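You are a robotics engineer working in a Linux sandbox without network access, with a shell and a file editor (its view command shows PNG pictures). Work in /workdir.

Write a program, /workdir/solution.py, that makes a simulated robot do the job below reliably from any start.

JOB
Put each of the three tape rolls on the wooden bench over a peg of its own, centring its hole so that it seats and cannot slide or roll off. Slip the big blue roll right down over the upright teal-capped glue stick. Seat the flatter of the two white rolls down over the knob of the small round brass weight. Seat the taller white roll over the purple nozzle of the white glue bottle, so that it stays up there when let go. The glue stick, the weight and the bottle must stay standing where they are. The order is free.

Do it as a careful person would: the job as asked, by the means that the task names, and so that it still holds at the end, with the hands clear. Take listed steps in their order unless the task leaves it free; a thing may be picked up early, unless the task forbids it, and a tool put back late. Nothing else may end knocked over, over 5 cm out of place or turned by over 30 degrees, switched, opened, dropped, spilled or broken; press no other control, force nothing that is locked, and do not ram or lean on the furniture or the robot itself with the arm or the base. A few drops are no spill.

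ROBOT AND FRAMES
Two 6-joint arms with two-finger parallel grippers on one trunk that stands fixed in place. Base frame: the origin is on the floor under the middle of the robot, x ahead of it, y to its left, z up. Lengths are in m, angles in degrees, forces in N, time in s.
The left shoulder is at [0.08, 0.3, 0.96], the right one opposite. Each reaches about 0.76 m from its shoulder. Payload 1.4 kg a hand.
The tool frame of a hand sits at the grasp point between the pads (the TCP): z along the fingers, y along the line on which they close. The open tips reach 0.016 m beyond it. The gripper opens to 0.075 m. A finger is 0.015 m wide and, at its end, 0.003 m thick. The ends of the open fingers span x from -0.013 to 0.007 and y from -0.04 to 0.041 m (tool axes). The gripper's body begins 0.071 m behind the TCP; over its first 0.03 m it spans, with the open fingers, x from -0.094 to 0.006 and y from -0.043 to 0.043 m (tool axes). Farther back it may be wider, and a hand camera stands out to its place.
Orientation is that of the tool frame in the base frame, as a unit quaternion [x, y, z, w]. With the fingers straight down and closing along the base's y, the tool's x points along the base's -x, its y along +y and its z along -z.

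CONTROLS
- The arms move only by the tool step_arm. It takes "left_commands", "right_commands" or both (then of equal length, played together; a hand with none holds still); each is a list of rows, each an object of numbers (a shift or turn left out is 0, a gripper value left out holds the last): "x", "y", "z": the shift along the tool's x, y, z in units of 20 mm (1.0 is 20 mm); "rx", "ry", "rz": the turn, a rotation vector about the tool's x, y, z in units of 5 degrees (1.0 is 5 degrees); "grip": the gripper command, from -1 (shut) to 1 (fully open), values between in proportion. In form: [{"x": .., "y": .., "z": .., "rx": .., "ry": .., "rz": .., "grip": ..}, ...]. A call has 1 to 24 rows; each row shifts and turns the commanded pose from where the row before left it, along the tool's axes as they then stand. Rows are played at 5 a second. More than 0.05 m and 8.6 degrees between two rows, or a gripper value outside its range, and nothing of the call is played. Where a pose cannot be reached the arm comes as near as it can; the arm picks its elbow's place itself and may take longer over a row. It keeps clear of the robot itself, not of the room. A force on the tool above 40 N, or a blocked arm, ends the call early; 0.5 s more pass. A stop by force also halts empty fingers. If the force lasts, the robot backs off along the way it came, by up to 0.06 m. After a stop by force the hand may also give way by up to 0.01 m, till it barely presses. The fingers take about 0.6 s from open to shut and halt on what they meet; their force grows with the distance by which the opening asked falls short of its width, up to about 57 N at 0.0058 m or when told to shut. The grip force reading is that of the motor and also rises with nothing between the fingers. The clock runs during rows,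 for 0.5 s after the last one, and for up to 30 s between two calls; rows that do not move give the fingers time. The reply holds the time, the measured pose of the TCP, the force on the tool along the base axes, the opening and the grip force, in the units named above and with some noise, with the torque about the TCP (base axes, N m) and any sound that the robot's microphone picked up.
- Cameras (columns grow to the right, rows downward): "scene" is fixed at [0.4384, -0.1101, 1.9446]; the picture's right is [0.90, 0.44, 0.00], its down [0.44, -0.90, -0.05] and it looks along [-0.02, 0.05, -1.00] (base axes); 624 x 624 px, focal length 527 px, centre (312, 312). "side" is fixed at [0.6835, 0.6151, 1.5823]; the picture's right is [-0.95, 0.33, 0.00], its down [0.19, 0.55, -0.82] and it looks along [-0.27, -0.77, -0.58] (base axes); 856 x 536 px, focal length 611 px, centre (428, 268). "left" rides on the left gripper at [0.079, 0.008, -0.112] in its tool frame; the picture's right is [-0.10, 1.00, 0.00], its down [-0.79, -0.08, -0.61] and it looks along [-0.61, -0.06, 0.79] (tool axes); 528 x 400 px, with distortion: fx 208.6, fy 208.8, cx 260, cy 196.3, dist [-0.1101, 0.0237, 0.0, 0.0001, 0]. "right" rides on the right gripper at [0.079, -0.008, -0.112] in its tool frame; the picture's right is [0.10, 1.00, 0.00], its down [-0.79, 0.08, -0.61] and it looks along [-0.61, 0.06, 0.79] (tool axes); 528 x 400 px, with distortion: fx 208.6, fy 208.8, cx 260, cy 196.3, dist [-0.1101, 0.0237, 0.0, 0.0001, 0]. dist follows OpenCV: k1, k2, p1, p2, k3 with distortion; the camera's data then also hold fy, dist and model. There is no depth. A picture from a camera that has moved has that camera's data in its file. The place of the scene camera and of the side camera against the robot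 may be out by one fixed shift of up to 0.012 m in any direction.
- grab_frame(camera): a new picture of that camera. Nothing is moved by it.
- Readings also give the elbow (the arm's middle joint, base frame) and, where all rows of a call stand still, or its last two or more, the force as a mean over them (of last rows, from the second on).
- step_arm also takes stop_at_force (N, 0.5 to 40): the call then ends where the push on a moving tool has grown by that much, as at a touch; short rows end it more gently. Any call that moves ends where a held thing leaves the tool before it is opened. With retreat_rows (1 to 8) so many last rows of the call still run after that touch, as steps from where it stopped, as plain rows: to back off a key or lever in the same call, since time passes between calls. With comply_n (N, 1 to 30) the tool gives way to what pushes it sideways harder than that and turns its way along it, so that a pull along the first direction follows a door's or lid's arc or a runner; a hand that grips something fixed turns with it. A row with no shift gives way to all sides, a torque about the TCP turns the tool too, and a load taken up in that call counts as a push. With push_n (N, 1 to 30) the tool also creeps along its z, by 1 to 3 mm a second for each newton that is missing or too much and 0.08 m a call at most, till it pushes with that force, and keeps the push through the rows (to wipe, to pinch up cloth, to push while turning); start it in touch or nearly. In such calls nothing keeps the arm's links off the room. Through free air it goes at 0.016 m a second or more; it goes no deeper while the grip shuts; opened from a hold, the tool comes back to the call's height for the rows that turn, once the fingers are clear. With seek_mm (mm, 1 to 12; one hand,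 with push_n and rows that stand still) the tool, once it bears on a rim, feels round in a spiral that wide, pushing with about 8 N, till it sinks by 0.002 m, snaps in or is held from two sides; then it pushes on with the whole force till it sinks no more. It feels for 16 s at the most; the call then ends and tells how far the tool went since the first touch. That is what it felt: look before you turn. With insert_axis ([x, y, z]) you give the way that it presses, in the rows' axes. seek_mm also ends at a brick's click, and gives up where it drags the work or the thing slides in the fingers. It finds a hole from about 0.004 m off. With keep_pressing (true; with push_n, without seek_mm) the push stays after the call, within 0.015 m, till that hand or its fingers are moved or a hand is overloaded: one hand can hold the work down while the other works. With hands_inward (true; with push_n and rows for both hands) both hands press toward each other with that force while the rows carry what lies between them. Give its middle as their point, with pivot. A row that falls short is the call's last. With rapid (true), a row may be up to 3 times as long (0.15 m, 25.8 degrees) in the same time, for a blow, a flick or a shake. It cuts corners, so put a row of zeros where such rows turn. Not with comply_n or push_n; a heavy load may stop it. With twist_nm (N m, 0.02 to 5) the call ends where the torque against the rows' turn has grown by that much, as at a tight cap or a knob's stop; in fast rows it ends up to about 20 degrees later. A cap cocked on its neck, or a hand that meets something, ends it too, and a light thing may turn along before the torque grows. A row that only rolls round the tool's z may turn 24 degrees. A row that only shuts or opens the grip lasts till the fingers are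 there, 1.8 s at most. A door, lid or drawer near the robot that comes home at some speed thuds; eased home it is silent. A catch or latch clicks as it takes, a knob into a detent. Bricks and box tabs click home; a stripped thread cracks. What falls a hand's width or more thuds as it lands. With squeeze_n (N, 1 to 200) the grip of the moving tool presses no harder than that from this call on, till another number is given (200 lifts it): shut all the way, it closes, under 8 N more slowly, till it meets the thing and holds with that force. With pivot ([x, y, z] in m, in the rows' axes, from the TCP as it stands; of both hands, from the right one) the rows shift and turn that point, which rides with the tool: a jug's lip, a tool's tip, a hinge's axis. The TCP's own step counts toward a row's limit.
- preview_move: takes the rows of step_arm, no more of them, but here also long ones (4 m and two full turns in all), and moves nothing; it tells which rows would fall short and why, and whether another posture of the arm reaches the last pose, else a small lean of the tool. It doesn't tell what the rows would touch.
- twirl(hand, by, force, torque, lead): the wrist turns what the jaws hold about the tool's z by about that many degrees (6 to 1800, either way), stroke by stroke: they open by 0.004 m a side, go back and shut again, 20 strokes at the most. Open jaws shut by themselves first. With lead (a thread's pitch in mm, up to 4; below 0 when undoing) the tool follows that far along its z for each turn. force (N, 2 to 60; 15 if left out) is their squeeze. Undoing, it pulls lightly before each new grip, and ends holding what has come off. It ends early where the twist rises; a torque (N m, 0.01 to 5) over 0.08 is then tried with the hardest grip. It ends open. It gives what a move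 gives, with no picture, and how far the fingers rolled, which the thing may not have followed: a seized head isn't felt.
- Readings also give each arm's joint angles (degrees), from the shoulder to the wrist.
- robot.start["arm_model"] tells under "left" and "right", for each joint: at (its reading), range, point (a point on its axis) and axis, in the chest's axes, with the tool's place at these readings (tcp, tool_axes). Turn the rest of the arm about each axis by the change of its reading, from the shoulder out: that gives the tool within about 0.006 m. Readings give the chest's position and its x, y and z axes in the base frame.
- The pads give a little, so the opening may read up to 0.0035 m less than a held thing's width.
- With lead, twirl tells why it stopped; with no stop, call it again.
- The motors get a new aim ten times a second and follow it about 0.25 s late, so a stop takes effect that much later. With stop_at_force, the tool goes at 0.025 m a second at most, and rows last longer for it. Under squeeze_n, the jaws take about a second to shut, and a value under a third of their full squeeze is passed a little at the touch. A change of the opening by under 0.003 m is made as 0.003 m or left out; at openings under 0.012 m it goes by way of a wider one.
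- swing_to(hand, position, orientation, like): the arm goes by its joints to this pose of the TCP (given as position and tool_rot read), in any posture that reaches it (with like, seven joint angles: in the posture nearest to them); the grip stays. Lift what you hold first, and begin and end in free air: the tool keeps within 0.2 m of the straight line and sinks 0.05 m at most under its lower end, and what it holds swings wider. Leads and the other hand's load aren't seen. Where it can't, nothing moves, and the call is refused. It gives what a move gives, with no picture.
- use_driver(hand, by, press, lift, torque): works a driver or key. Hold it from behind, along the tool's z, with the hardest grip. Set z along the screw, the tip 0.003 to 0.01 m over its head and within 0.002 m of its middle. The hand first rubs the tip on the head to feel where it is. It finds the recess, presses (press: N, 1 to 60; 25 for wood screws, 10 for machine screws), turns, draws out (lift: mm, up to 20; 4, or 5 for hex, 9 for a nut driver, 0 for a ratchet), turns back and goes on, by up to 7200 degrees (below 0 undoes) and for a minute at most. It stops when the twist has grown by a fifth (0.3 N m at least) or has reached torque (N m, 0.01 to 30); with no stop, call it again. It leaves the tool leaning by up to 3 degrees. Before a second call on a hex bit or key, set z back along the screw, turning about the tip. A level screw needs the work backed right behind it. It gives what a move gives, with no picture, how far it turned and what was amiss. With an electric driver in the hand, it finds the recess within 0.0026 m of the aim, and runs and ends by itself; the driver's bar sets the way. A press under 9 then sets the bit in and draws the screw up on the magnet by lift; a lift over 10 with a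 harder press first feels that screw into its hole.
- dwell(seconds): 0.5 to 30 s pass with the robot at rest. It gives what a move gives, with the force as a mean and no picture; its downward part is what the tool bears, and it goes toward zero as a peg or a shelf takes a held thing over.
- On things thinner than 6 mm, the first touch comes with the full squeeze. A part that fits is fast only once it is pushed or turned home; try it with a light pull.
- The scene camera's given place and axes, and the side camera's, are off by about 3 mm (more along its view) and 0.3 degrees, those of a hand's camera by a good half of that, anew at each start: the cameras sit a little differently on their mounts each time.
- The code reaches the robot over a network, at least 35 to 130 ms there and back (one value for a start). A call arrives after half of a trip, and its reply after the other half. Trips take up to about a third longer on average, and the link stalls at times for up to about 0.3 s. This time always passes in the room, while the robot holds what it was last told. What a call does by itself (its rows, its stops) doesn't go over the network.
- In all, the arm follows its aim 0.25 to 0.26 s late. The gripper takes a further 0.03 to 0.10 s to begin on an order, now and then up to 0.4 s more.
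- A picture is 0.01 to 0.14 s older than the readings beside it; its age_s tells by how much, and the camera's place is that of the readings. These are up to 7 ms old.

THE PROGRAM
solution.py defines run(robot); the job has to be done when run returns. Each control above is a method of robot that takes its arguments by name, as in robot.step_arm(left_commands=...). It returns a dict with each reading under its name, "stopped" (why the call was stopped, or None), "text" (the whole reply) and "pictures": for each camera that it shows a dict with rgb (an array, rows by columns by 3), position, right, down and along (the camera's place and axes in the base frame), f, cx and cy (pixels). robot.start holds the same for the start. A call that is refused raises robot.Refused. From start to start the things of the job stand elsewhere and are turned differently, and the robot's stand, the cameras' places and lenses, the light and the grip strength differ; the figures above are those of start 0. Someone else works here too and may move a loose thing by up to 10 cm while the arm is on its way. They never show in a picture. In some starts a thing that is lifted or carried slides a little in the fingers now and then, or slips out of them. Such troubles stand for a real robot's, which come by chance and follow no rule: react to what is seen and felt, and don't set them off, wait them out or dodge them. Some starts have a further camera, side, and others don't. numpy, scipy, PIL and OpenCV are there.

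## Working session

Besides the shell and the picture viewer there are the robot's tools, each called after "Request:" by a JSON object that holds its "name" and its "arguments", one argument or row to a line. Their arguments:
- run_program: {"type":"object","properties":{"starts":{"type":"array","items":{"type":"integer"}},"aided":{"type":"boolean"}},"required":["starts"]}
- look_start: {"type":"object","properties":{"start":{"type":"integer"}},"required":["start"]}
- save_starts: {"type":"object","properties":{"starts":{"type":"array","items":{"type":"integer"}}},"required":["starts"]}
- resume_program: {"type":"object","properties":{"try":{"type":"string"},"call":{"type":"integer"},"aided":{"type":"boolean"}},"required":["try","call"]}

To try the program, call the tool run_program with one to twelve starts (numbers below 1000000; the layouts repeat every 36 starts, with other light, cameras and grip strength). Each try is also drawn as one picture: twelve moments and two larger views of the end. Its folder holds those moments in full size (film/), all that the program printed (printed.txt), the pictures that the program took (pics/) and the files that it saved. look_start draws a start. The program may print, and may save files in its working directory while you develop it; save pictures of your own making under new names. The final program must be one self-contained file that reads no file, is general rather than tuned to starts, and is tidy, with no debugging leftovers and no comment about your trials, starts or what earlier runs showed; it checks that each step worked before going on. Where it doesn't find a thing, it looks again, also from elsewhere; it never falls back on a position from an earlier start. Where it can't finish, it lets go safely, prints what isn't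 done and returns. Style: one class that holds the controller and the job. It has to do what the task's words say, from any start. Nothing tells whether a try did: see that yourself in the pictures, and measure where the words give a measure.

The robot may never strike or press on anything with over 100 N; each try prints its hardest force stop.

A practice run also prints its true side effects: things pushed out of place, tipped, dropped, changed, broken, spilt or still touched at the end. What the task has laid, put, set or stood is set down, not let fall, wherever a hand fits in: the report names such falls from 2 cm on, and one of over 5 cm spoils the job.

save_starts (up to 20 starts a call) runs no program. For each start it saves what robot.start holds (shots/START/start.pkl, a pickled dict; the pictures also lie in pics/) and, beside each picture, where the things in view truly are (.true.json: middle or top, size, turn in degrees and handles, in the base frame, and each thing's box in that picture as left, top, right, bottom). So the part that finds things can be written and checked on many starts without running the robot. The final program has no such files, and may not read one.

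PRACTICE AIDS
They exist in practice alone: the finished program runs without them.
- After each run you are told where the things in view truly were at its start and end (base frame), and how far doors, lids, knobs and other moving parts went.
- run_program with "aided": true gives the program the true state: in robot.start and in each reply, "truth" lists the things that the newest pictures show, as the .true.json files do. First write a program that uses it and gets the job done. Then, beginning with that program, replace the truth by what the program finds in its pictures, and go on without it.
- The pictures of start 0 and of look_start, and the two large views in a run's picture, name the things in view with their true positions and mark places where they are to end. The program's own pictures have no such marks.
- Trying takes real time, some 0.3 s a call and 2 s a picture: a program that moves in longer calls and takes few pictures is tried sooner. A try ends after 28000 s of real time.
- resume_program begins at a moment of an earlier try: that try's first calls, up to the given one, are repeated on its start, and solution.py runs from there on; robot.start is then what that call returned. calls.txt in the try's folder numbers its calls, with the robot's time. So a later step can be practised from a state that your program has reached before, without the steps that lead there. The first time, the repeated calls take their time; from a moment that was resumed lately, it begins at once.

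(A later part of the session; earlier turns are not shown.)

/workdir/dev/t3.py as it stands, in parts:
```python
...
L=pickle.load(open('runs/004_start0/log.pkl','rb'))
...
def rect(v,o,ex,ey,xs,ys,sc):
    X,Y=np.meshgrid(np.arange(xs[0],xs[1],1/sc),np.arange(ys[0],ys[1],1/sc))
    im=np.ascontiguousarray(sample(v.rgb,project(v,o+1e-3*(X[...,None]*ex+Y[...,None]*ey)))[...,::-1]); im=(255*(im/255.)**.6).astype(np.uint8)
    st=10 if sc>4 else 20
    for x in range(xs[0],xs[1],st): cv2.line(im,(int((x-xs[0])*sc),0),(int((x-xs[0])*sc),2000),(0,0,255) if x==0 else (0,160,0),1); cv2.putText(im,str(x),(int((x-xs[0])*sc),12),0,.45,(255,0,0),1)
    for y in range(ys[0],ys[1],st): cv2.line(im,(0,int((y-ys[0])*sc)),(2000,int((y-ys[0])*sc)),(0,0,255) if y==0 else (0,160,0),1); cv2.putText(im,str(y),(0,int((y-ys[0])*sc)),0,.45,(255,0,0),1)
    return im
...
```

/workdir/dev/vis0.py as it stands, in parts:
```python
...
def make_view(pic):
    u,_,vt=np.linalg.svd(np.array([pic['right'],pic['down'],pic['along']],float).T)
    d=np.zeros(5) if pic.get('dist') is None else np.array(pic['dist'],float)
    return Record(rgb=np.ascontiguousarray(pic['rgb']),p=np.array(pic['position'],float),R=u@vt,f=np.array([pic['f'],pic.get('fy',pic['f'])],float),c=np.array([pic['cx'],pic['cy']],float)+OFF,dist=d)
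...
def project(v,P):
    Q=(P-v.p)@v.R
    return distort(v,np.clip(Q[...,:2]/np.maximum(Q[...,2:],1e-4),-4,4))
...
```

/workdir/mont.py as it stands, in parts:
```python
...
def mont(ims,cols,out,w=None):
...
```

Request:
{"name": "run_program", "arguments": {
  "starts": [0],
  "aided": true
}}

```text
start 0: the program ran to its end; ended at 305 s after 162 calls; force stops 0; side effects: none; picture: runs/006_start0/film.png
truly, at the start (base frame, m): masking tape middle [0.434, 0.201, 0.892], turned -97.0 degrees; glue stick middle [0.624, -0.039, 0.928], turned 58.0 degrees; narrow tape roll middle [0.475, -0.113, 0.886], turned 153.0 degrees; brass paper weight middle [0.602, -0.145, 0.902], turned 36.0 degrees; medium tape roll middle [0.424, -0.218, 0.892], turned -21.0 degrees; glue bottle middle [0.525, -0.321, 0.967], turned 108.0 degrees; light pad middle [0.61, 0.46, 0.888], turned -90.0 degrees; light pad key middle [0.52, 0.612, 0.897], slid to -0.0 (shut 0.0, open 0.002); right press bench drawer middle [0.608, 0.083, 0.741], slid to 0.0 (shut 0.0, open 0.385)
truly, at the end (base frame, m): masking tape middle [0.434, 0.201, 0.892], turned -97.0 degrees; glue stick middle [0.624, -0.039, 0.928], turned 58.0 degrees; narrow tape roll middle [0.475, -0.113, 0.886], turned 153.0 degrees; brass paper weight middle [0.602, -0.145, 0.902], turned 36.0 degrees; medium tape roll middle [0.424, -0.218, 0.892], turned -21.0 degrees; glue bottle middle [0.525, -0.321, 0.967], turned 108.0 degrees; screw press platen middle [0.82, -0.14, 0.973], slid to 0.0 (shut 0.0, open 0.06); right press bench drawer middle [0.608, 0.083, 0.741], slid to 0.0 (shut 0.0, open 0.385); screw press bar middle [0.82, -0.14, 1.181], turned to 0.0 degrees (shut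 0.0, open 200.0); light pad middle [0.61, 0.46, 0.888], turned -90.0 degrees; silicone release board middle [0.8, 0.155, 0.88], turned 0.0 degrees; light pad key middle [0.52, 0.612, 0.897], slid to -0.0 (shut 0.0, open 0.002)
truly, parts that move: light pad key slides from 0 (shut) to 2 (open) mm: -0 at the start, -0 to -0 on the way, -0 at the end; right press bench drawer slides from 0 (shut) to 385 (open) mm: 0 at the start, 0 to 0 on the way, 0 at the end; screw press platen slides from 0 (shut) to 60 (open) mm: 0 at the start, 0 to 0 on the way, 0 at the end; screw press bar turns from 0 (shut) to 200 (open) degrees: 0 at the start, 0 to 0 on the way, 0 at the end
t 0.79 sd [0.27 0.07 0.15] lag [ 1.2  1.  -6.6]
[[ 0.   0.  -0.1  0.   0.  -0.4  0.  -0.3  0.   0.   0.   0.   0.   0.9]
 [ 0.   0.  -0.1  0.   0.   0.1  0.   0.2  0.   0.   0.   0.   0.  -0. ]
 [ 0.   0.   0.   0.   0.  -0.1 -0.1 -0.2  0.1  0.   0.   0.   0.1 -0.5]]
0.5 1 {} dt 0.79 sd [0.32 0.1  0.54] lag [ 2.1  1.3 -6.3]
[[ 0.7 -0.  -0.4  0.   0.3 -0.1  0.3  0.   0.   0.4 -0.5  0.   0.4  0.3]
 [ 0.1 -0.1 -0.1  0.  -0.   0.  -0.   0.   0.   0.  -0.1  0.   0.   0.3]
 [-0.8  0.2 -0.3 -0.2 -0.6 -0.1  0.1  0.1  0.  -0.9 -1.8  0.   0.  -0.8]]
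2 1 {} dt 0.78 sd [0.66 0.32 0.5 ] lag [ 2.6  1.  -7.4]
[[ 0.5 -0.3 -0.5  0.5 -0.6  0.2 -0.6  1.1 -1.2  0.7  0.9 -0.6 -0.   0.4]
 [-0.   0.   0.1  0.1 -0.1 -0.1  0.2 -0.2  0.2 -0.2  0.2 -0.1  1.  -0.5]
 [-1.1 -2.2 -1.2 -2.4 -2.4 -1.2 -2.2 -2.6 -1.8 -1.9 -1.7 -2.6 -2.1 -2.4]]
2 4 {} dt 1.38 sd [0.42 0.26 1.02] lag [ 5.4  0.5 -5.2]
[[-0.3  0.2 -0.5  0.3  0.6  0.1 -0.1  1.  -0.1 -0.2  0.1 -0.3  0.   0.9]
 [ 0.1 -0.1 -0.1  0.1 -0.1  0.4 -0.5  0.  -0.3 -0.   0.3  0.1 -0.4  0.3]
 [-1.8 -0.5 -2.8 -2.2 -0.8 -2.8 -0.8 -1.9 -3.7 -0.8 -3.3 -0.7 -1.  -2.1]]
2 10 {} dt 2.59 sd [0.58 0.3  0.86] lag [4.6 0.3 3.4]
[[-0.3 -0.1  0.   0.1  0.2 -1.   1.2 -0.8 -0.1  0.9 -0.7 -0.6  0.2 -0.1]
 [ 0.7 -0.3  0.  -0.   0.  -0.1 -0.   0.4 -0.4 -0.  -0.1  0.4 -0.4  0.1]
 [-2.2 -0.3 -1.1 -0.5 -1.6 -2.3  0.3 -2.6 -1.4 -0.1 -1.9 -1.7 -1.1 -0.5]]
2 24 {} dt 5.41 sd [0.51 0.47 1.51] lag [  2.3   0.4 -16.3]
[[-1.1  0.1  0.4 -0.9  0.6 -0.6  0.1 -0.6  0.1 -0.5  0.3 -0.4  0.1 -0.5]
 [ 0.4 -0.7  0.8 -0.5  0.3 -0.7  0.6 -0.4  0.1  0.4 -0.2  0.1  0.2 -0.4]
 [-8.2 -2.6 -2.7 -4.5 -3.3 -3.8 -3.  -3.3 -2.3 -4.  -2.4 -4.9 -2.1 -3.1]]
1 24 {} dt 5.39 sd [0.05 0.04 0.09] lag [ 2.5  0.3 -2.3]
[[-0.1 -0.1 -0.1 -0.1 -0.1  0.   0.  -0.1  0.  -0.1 -0.  -0.1  0.   0. ]
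 [-0.1 -0.1  0.   0.  -0.1  0.   0.  -0.1  0.   0.  -0.1  0.   0.   0. ]
 [-0.2  0.1  0.1  0.1  0.1  0.1  0.1  0.1  0.2  0.1  0.   0.2  0.1  0.1]]
2 1 {'stop_at_force': 35} dt 0.79 sd [0.49 0.32 0.65] lag [ 4.7  0.1 -2.7]
[[ 0.3  0.5 -0.1  0.6 -0.4  0.4 -0.4  0.7 -0.1 -0.6  0.5 -0.6  0.7  0.8]
 [ 0.6  0.1 -0.5 -0.2 -0.1 -0.1 -0.3  0.1  0.2  0.3 -0.2  0.   0.5 -0.5]
 [-1.9 -1.4 -1.  -2.4 -2.3 -1.  -3.  -2.2 -1.7 -2.7 -0.9 -2.4 -1.9 -1.3]]
6 1 {} dt 0.79 sd [0.46 0.47 0.71] lag [ 3.8  0.1 -4.2]
[[ 0.6 -0.  -0.2  0.1 -0.1  0.3 -0.3  1.  -0.3 -0.6  0.2  0.4  0.1 -0.7]
 [-0.3 -0.3 -0.2 -0.   0.   0.3 -0.2  0.3  0.2 -0.5  1.2 -0.5 -0.7 -0.2]
 [-5.9 -5.8 -5.5 -6.9 -5.6 -6.7 -5.8 -6.1 -4.7 -6.8 -6.3 -7.5 -5.4 -5.6]]
```

```bash
cd /workdir; cat runs/006_start0/printed.txt
```

```text
0.01 1 {} dt 0.78 sd [0.06 0.13 0.13] lag [-0.3  0.9 -7.4]
[[ 0.   0.  -0.  -0.1  0.   0.   0.   0.  -0.2  0.  -0.1  0.   0.   0. ]
 [-0.4  0.  -0.1  0.   0.   0.   0.   0.  -0.2  0.   0.   0.   0.   0. ]
 [-0.3  0.   0.   0.   0.   0.   0.   0.   0.4  0.   0.   0.   0.   0. ]]
0.1 1 {} dt 0.79 sd [0.27 0.07 0.15] lag [ 1.2  1.  -6.6]
[[ 0.   0.  -0.1  0.   0.  -0.4  0.  -0.3  0.   0.   0.   0.   0.   0.9]
 [ 0.   0.  -0.1  0.   0.   0.1  0.   0.2  0.   0.   0.   0.   0.  -0. ]
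 [ 0.   0.   0.   0.   0.  -0.1 -0.1 -0.2  0.1  0.   0.   0.   0.1 -0.5]]
0.5 1 {} dt 0.79 sd [0.32 0.1  0.54] lag [ 2.1  1.3 -6.3]
[[ 0.7 -0.  -0.4  0.   0.3 -0.1  0.3  0.   0.   0.4 -0.5  0.   0.4  0.3]
 [ 0.1 -0.1 -0.1  0.  -0.   0.  -0.   0.   0.   0.  -0.1  0.   0.   0.3]
 [-0.8  0.2 -0.3 -0.2 -0.6 -0.1  0.1  0.1  0.  -0.9 -1.8  0.   0.  -0.8]]
2 1 {} dt 0.78 sd [0.66 0.32 0.5 ] lag [ 2.6  1.  -7.4]
[[ 0.5 -0.3 -0.5  0.5 -0.6  0.2 -0.6  1.1 -1.2  0.7  0.9 -0.6 -0.   0.4]
 [-0.   0.   0.1  0.1 -0.1 -0.1  0.2 -0.2  0.2 -0.2  0.2 -0.1  1.  -0.5]
 [-1.1 -2.2 -1.2 -2.4 -2.4 -1.2 -2.2 -2.6 -1.8 -1.9 -1.7 -2.6 -2.1 -2.4]]
2 4 {} dt 1.38 sd [0.42 0.26 1.02] lag [ 5.4  0.5 -5.2]
[[-0.3  0.2 -0.5  0.3  0.6  0.1 -0.1  1.  -0.1 -0.2  0.1 -0.3  0.   0.9]
 [ 0.1 -0.1 -0.1  0.1 -0.1  0.4 -0.5  0.  -0.3 -0.   0.3  0.1 -0.4  0.3]
 [-1.8 -0.5 -2.8 -2.2 -0.8 -2.8 -0.8 -1.9 -3.7 -0.8 -3.3 -0.7 -1.  -2.1]]
2 10 {} dt 2.59 sd [0.58 0.3  0.86] lag [4.6 0.3 3.4]
[[-0.3 -0.1  0.   0.1  0.2 -1.   1.2 -0.8 -0.1  0.9 -0.7 -0.6  0.2 -0.1]
 [ 0.7 -0.3  0.  -0.   0.  -0.1 -0.   0.4 -0.4 -0.  -0.1  0.4 -0.4  0.1]
 [-2.2 -0.3 -1.1 -0.5 -1.6 -2.3  0.3 -2.6 -1.4 -0.1 -1.9 -1.7 -1.1 -0.5]]
2 24 {} dt 5.41 sd [0.51 0.47 1.51] lag [  2.3   0.4 -16.3]
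[[-1.1  0.1  0.4 -0.9  0.6 -0.6  0.1 -0.6  0.1 -0.5  0.3 -0.4  0.1 -0.5]
 [ 0.4 -0.7  0.8 -0.5  0.3 -0.7  0.6 -0.4  0.1  0.4 -0.2  0.1  0.2 -0.4]
 [-8.2 -2.6 -2.7 -4.5 -3.3 -3.8 -3.  -3.3 -2.3 -4.  -2.4 -4.9 -2.1 -3.1]]
1 24 {} dt 5.39 sd [0.05 0.04 0.09] lag [ 2.5  0.3 -2.3]
[[-0.1 -0.1 -0.1 -0.1 -0.1  0.   0.  -0.1  0.  -0.1 -0.  -0.1  0.   0. ]
 [-0.1 -0.1  0.   0.  -0.1  0.   0.  -0.1  0.   0.  -0.1  0.   0.   0. ]
 [-0.2  0.1  0.1  0.1  0.1  0.1  0.1  0.1  0.2  0.1  0.   0.2  0.1  0.1]]
2 1 {'stop_at_force': 35} dt 0.79 sd [0.49 0.32 0.65] lag [ 4.7  0.1 -2.7]
[[ 0.3  0.5 -0.1  0.6 -0.4  0.4 -0.4  0.7 -0.1 -0.6  0.5 -0.6  0.7  0.8]
 [ 0.6  0.1 -0.5 -0.2 -0.1 -0.1 -0.3  0.1  0.2  0.3 -0.2  0.   0.5 -0.5]
 [-1.9 -1.4 -1.  -2.4 -2.3 -1.  -3.  -2.2 -1.7 -2.7 -0.9 -2.4 -1.9 -1.3]]
6 1 {} dt 0.79 sd [0.46 0.47 0.71] lag [ 3.8  0.1 -4.2]
[[ 0.6 -0.  -0.2  0.1 -0.1  0.3 -0.3  1.  -0.3 -0.6  0.2  0.4  0.1 -0.7]
 [-0.3 -0.3 -0.2 -0.   0.   0.3 -0.2  0.3  0.2 -0.5  1.2 -0.5 -0.7 -0.2]
 [-5.9 -5.8 -5.5 -6.9 -5.6 -6.7 -5.8 -6.1 -4.7 -6.8 -6.3 -7.5 -5.4 -5.6]]
```

```bash
cd /workdir; cat > dev/t6.py <<'E'
exec(open('dev/t3.py').read().split('if __name__')[0])
Rs=[v for v in G if v.h=='right']
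def parts(w):
    out=[]
    for s in (-1,1):
        f=[(6,0,16),(-4,0,16),(6,3,16),(-4,3,16),(12,0,-57),(12,23,-57),(-62,0,-57),(-62,23,-57),(12,0,-66),(12,23,-66)]
        out.append(np.array([(x,s*(y+w/2),z) for x,y,z in f]))
        out.append(np.array([(x,s*(y+w/2),z) for x in(-95,12) for y in (0,23) for z in (-57,-66)]))
    out.append(np.array([(x,y,z) for x in(-94,6) for y in (-43,43) for z in (-71,-88)]))
    a=np.linspace(0,6.28,16); out.append(np.array([(-44+29*np.cos(t),29*np.sin(t),z) for t in a for z in (-88,-150)]))
    return out
ims=[]
for v in [Rs[4],Rs[6],Rs[7],V[24]]:
    T=Rotation.from_quat(v.r[v.h+'_tool_rot']).as_matrix(); o=np.array(v.r[v.h+'_position']); w=v.r[v.h+'_gripper_width']*1e3; print(w)
    im=cv2.resize((255*(v.rgb[...,::-1]/255.)**.6).astype(np.uint8),None,fx=3,fy=3,interpolation=cv2.INTER_CUBIC)
    for P in parts(w):
        uv=np.round(project(v,o+P@T.T*1e-3)*3).astype(np.int32)
        cv2.polylines(im,[cv2.convexHull(uv)],True,(0,0,255),1)
        for u in uv: cv2.circle(im,tuple(u),3,(255,0,0),-1)
    ims.append(im[::-1,::-1][:760,320:1290])
mont(ims,2,'v/a.png')
E
python3 dev/t6.py
```

```text
75.0
51.0
19.099999999999998
75.0
```

View /workdir/v/a.png

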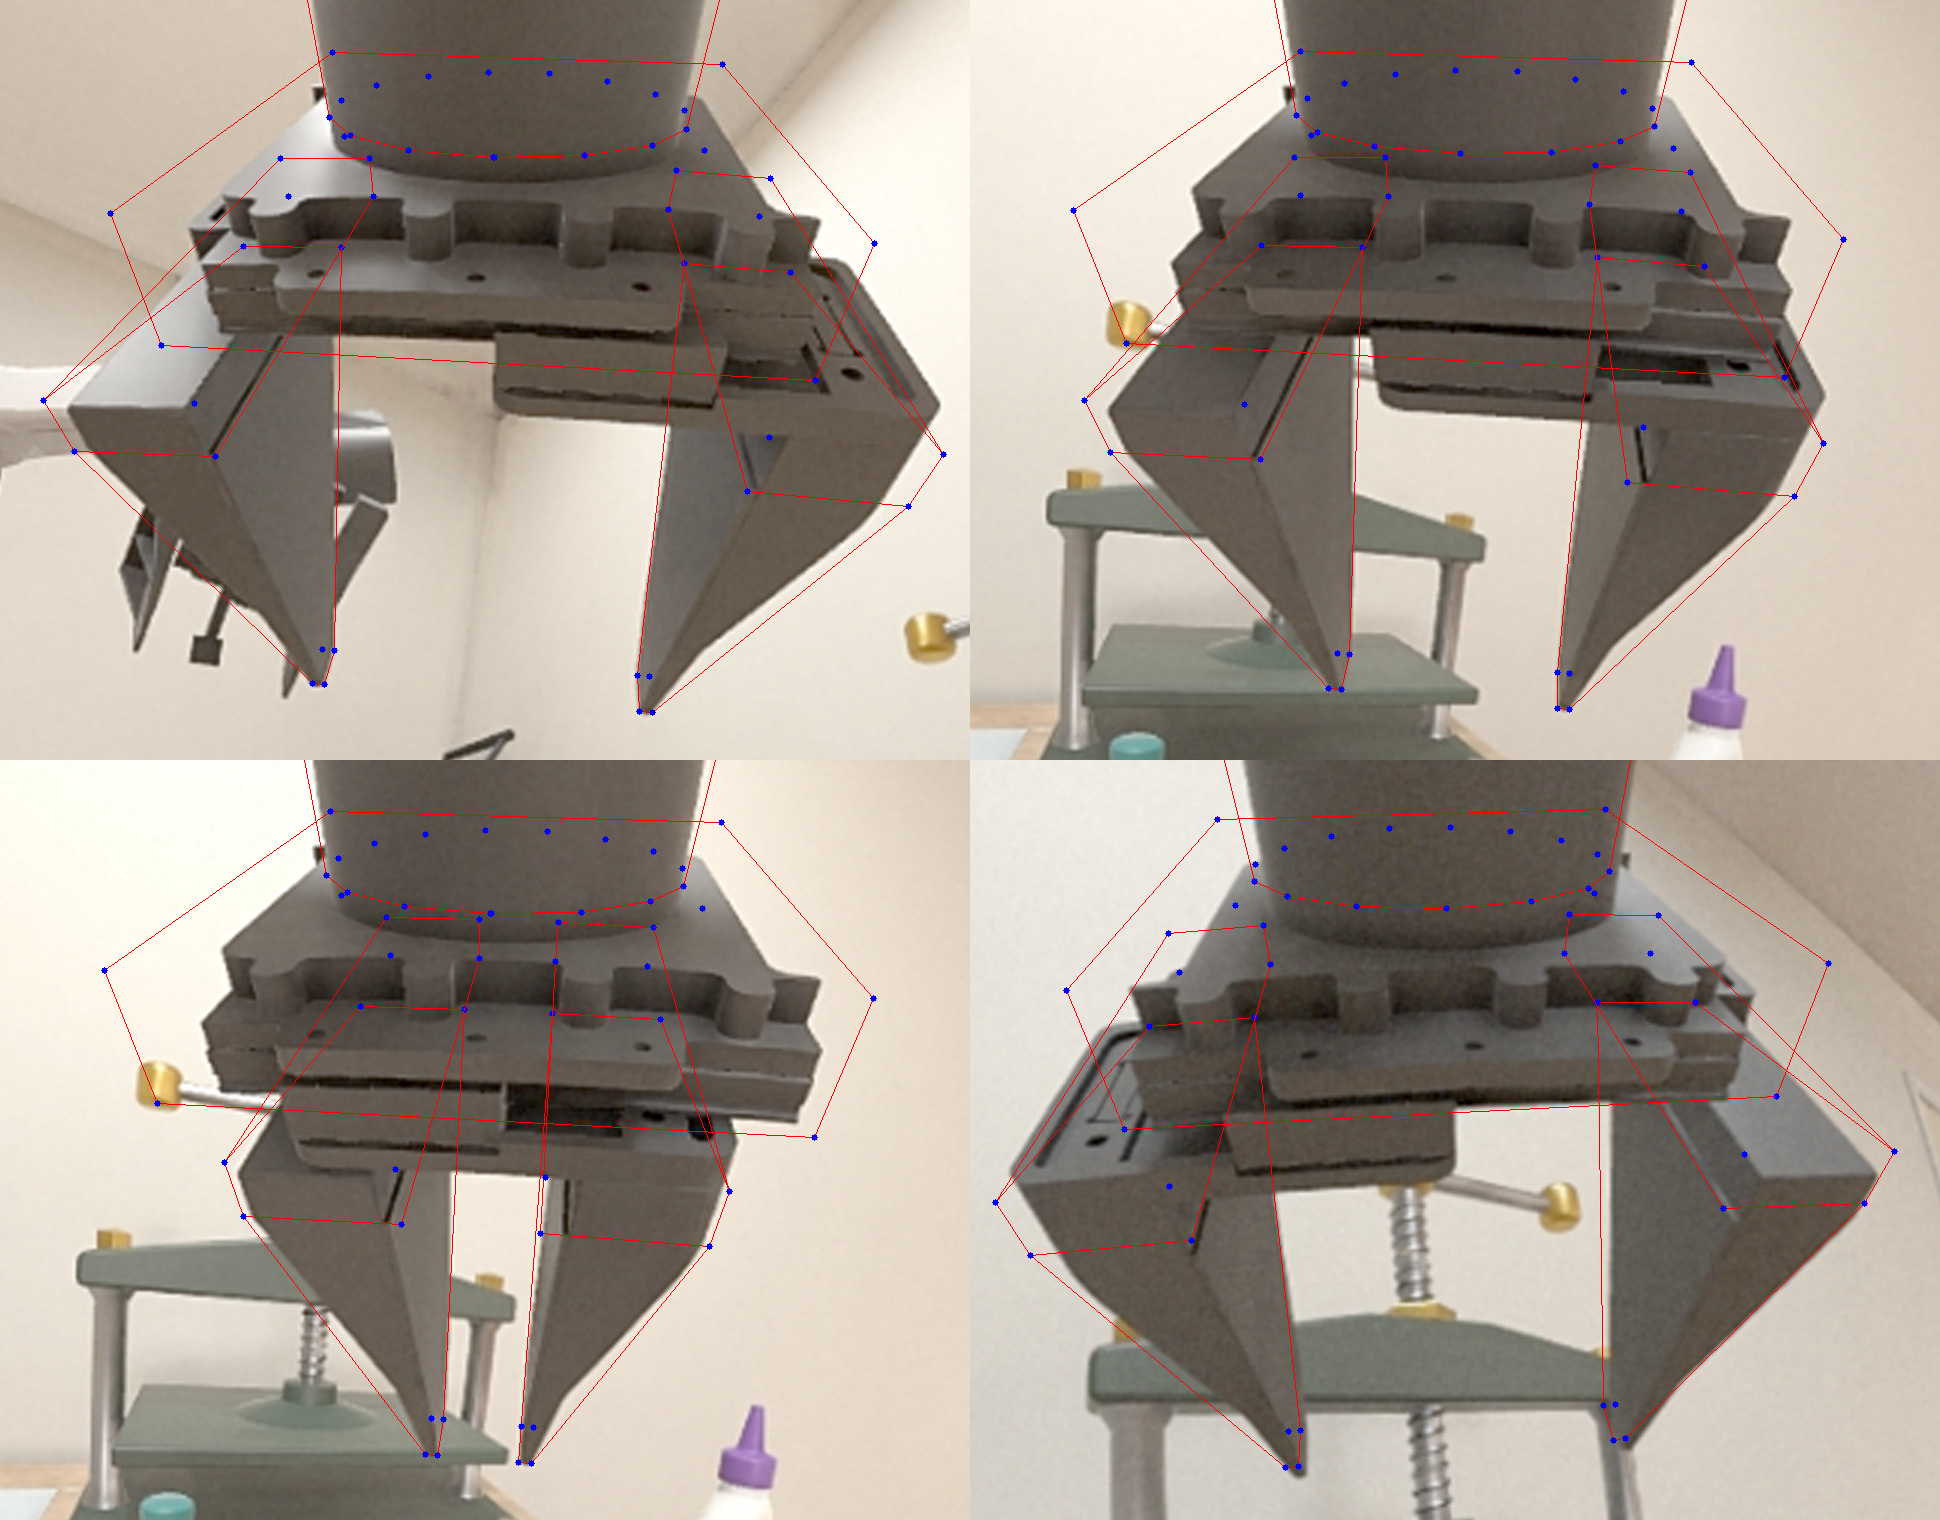

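```bash
cd /workdir; cat > dev/t7.py <<'E'
exec(open('dev/t3.py').read().split('if __name__')[0])
D=pickle.load(open('dev/poses4.pkl','rb'))
for v,d in zip(V,D): v.p,v.R=d[3],d[4]; v.c=v.c-.5
o=np.array([.82,-.14,.88]); X,Y,Z=np.eye(3)
S=pickle.load(open('shots/17/start.pkl','rb')); s=make_view(L[0][1]['pictures']['scene']); sd=make_view(L[0][1]['pictures']['side'])
ims=[rect(V[15],o-.12*X,-Y,-Z,(-220,220),(-140,40),2.2),rect(V[15],o-.10*X,-Y,-Z,(-220,220),(-140,40),2.2),rect(V[23],o-.0*X,-Y,-Z,(-220,220),(-380,-200),2.2),rect(V[18],o-.025*X,-Y,-Z,(-220,220),(-260,-80),2.2),rect(V[18],o+.025*Z,-Y,-X,(-220,220),(-20,160),2.2),rect(V[18],o+.09*Z,-Y,-X,(-220,220),(-20,160),2.2),rect(V[7],o,-Y,-X,(-160,280),(280,480),2.2)]
mont(ims,2,'v/a.png')
E
python3 dev/t7.py;python3 -c "
import json,numpy as np
N=['masking tape','glue stick','narrow tape roll','brass paper weight','medium tape roll','glue bottle']
for s in range(36):
    t={x['name']:np.array(x['centre'][:2]) for x in json.load(open(f'shots/{s}/pics/000_scene.true.json'))['things']}
    pr=t['light pad']+[.21,-.6]; d=lambda n:np.linalg.norm(np.maximum(np.abs(t[n]-pr)-[.12,.17],0))
    print(s,pr.round(3),'stick-press %.0f weight-press %.0f stick-weight %.0f stick-bottle %.0f weight-bottle %.0f'%tuple(1e3*np.array([d(N[1]),d(N[3]),np.linalg.norm(t[N[1]]-t[N[3]]),np.linalg.norm(t[N[1]]-t[N[5]]),np.linalg.norm(t[N[3]]-t[N[5]])]))) if min(d(N[1])-.065,np.linalg.norm(t[N[1]]-t[N[3]])-.095,np.linalg.norm(t[N[3]]-t[N[5]])-.1)<0 else 0
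"
```

```text
4 [ 0.82 -0.09] stick-press 188 weight-press 112 stick-weight 79 stick-bottle 236 weight-bottle 247
6 [ 0.82 -0.14] stick-press 55 weight-press 84 stick-weight 81 stick-bottle 313 weight-bottle 232
8 [ 0.92 -0.09] stick-press 71 weight-press 57 stick-weight 68 stick-bottle 278 weight-bottle 210
10 [ 0.77 -0.04] stick-press 38 weight-press 97 stick-weight 136 stick-bottle 206 weight-bottle 95
11 [ 0.82 -0.09] stick-press 51 weight-press 90 stick-weight 119 stick-bottle 273 weight-bottle 161
12 [ 0.82 -0.19] stick-press 158 weight-press 39 stick-weight 295 stick-bottle 220 weight-bottle 87
15 [ 0.82 -0.09] stick-press 41 weight-press 20 stick-weight 207 stick-bottle 201 weight-bottle 157
19 [ 0.77 -0.04] stick-press 79 weight-press 20 stick-weight 240 stick-bottle 327 weight-bottle 95
23 [ 0.82 -0.09] stick-press 51 weight-press 37 stick-weight 87 stick-bottle 194 weight-bottle 161
26 [ 0.82 -0.09] stick-press 62 weight-press 53 stick-weight 191 stick-bottle 387 weight-bottle 202
27 [ 0.82 -0.09] stick-press 130 weight-press 76 stick-weight 89 stick-bottle 235 weight-bottle 155
32 [ 0.77 -0.14] stick-press 132 weight-press 140 stick-weight 147 stick-bottle 243 weight-bottle 96
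34 [ 0.82 -0.09] stick-press 132 weight-press 110 stick-weight 175 stick-bottle 258 weight-bottle 84
35 [0.82 0.01] stick-press 48 weight-press 131 stick-weight 153 stick-bottle 328 weight-bottle 182
```

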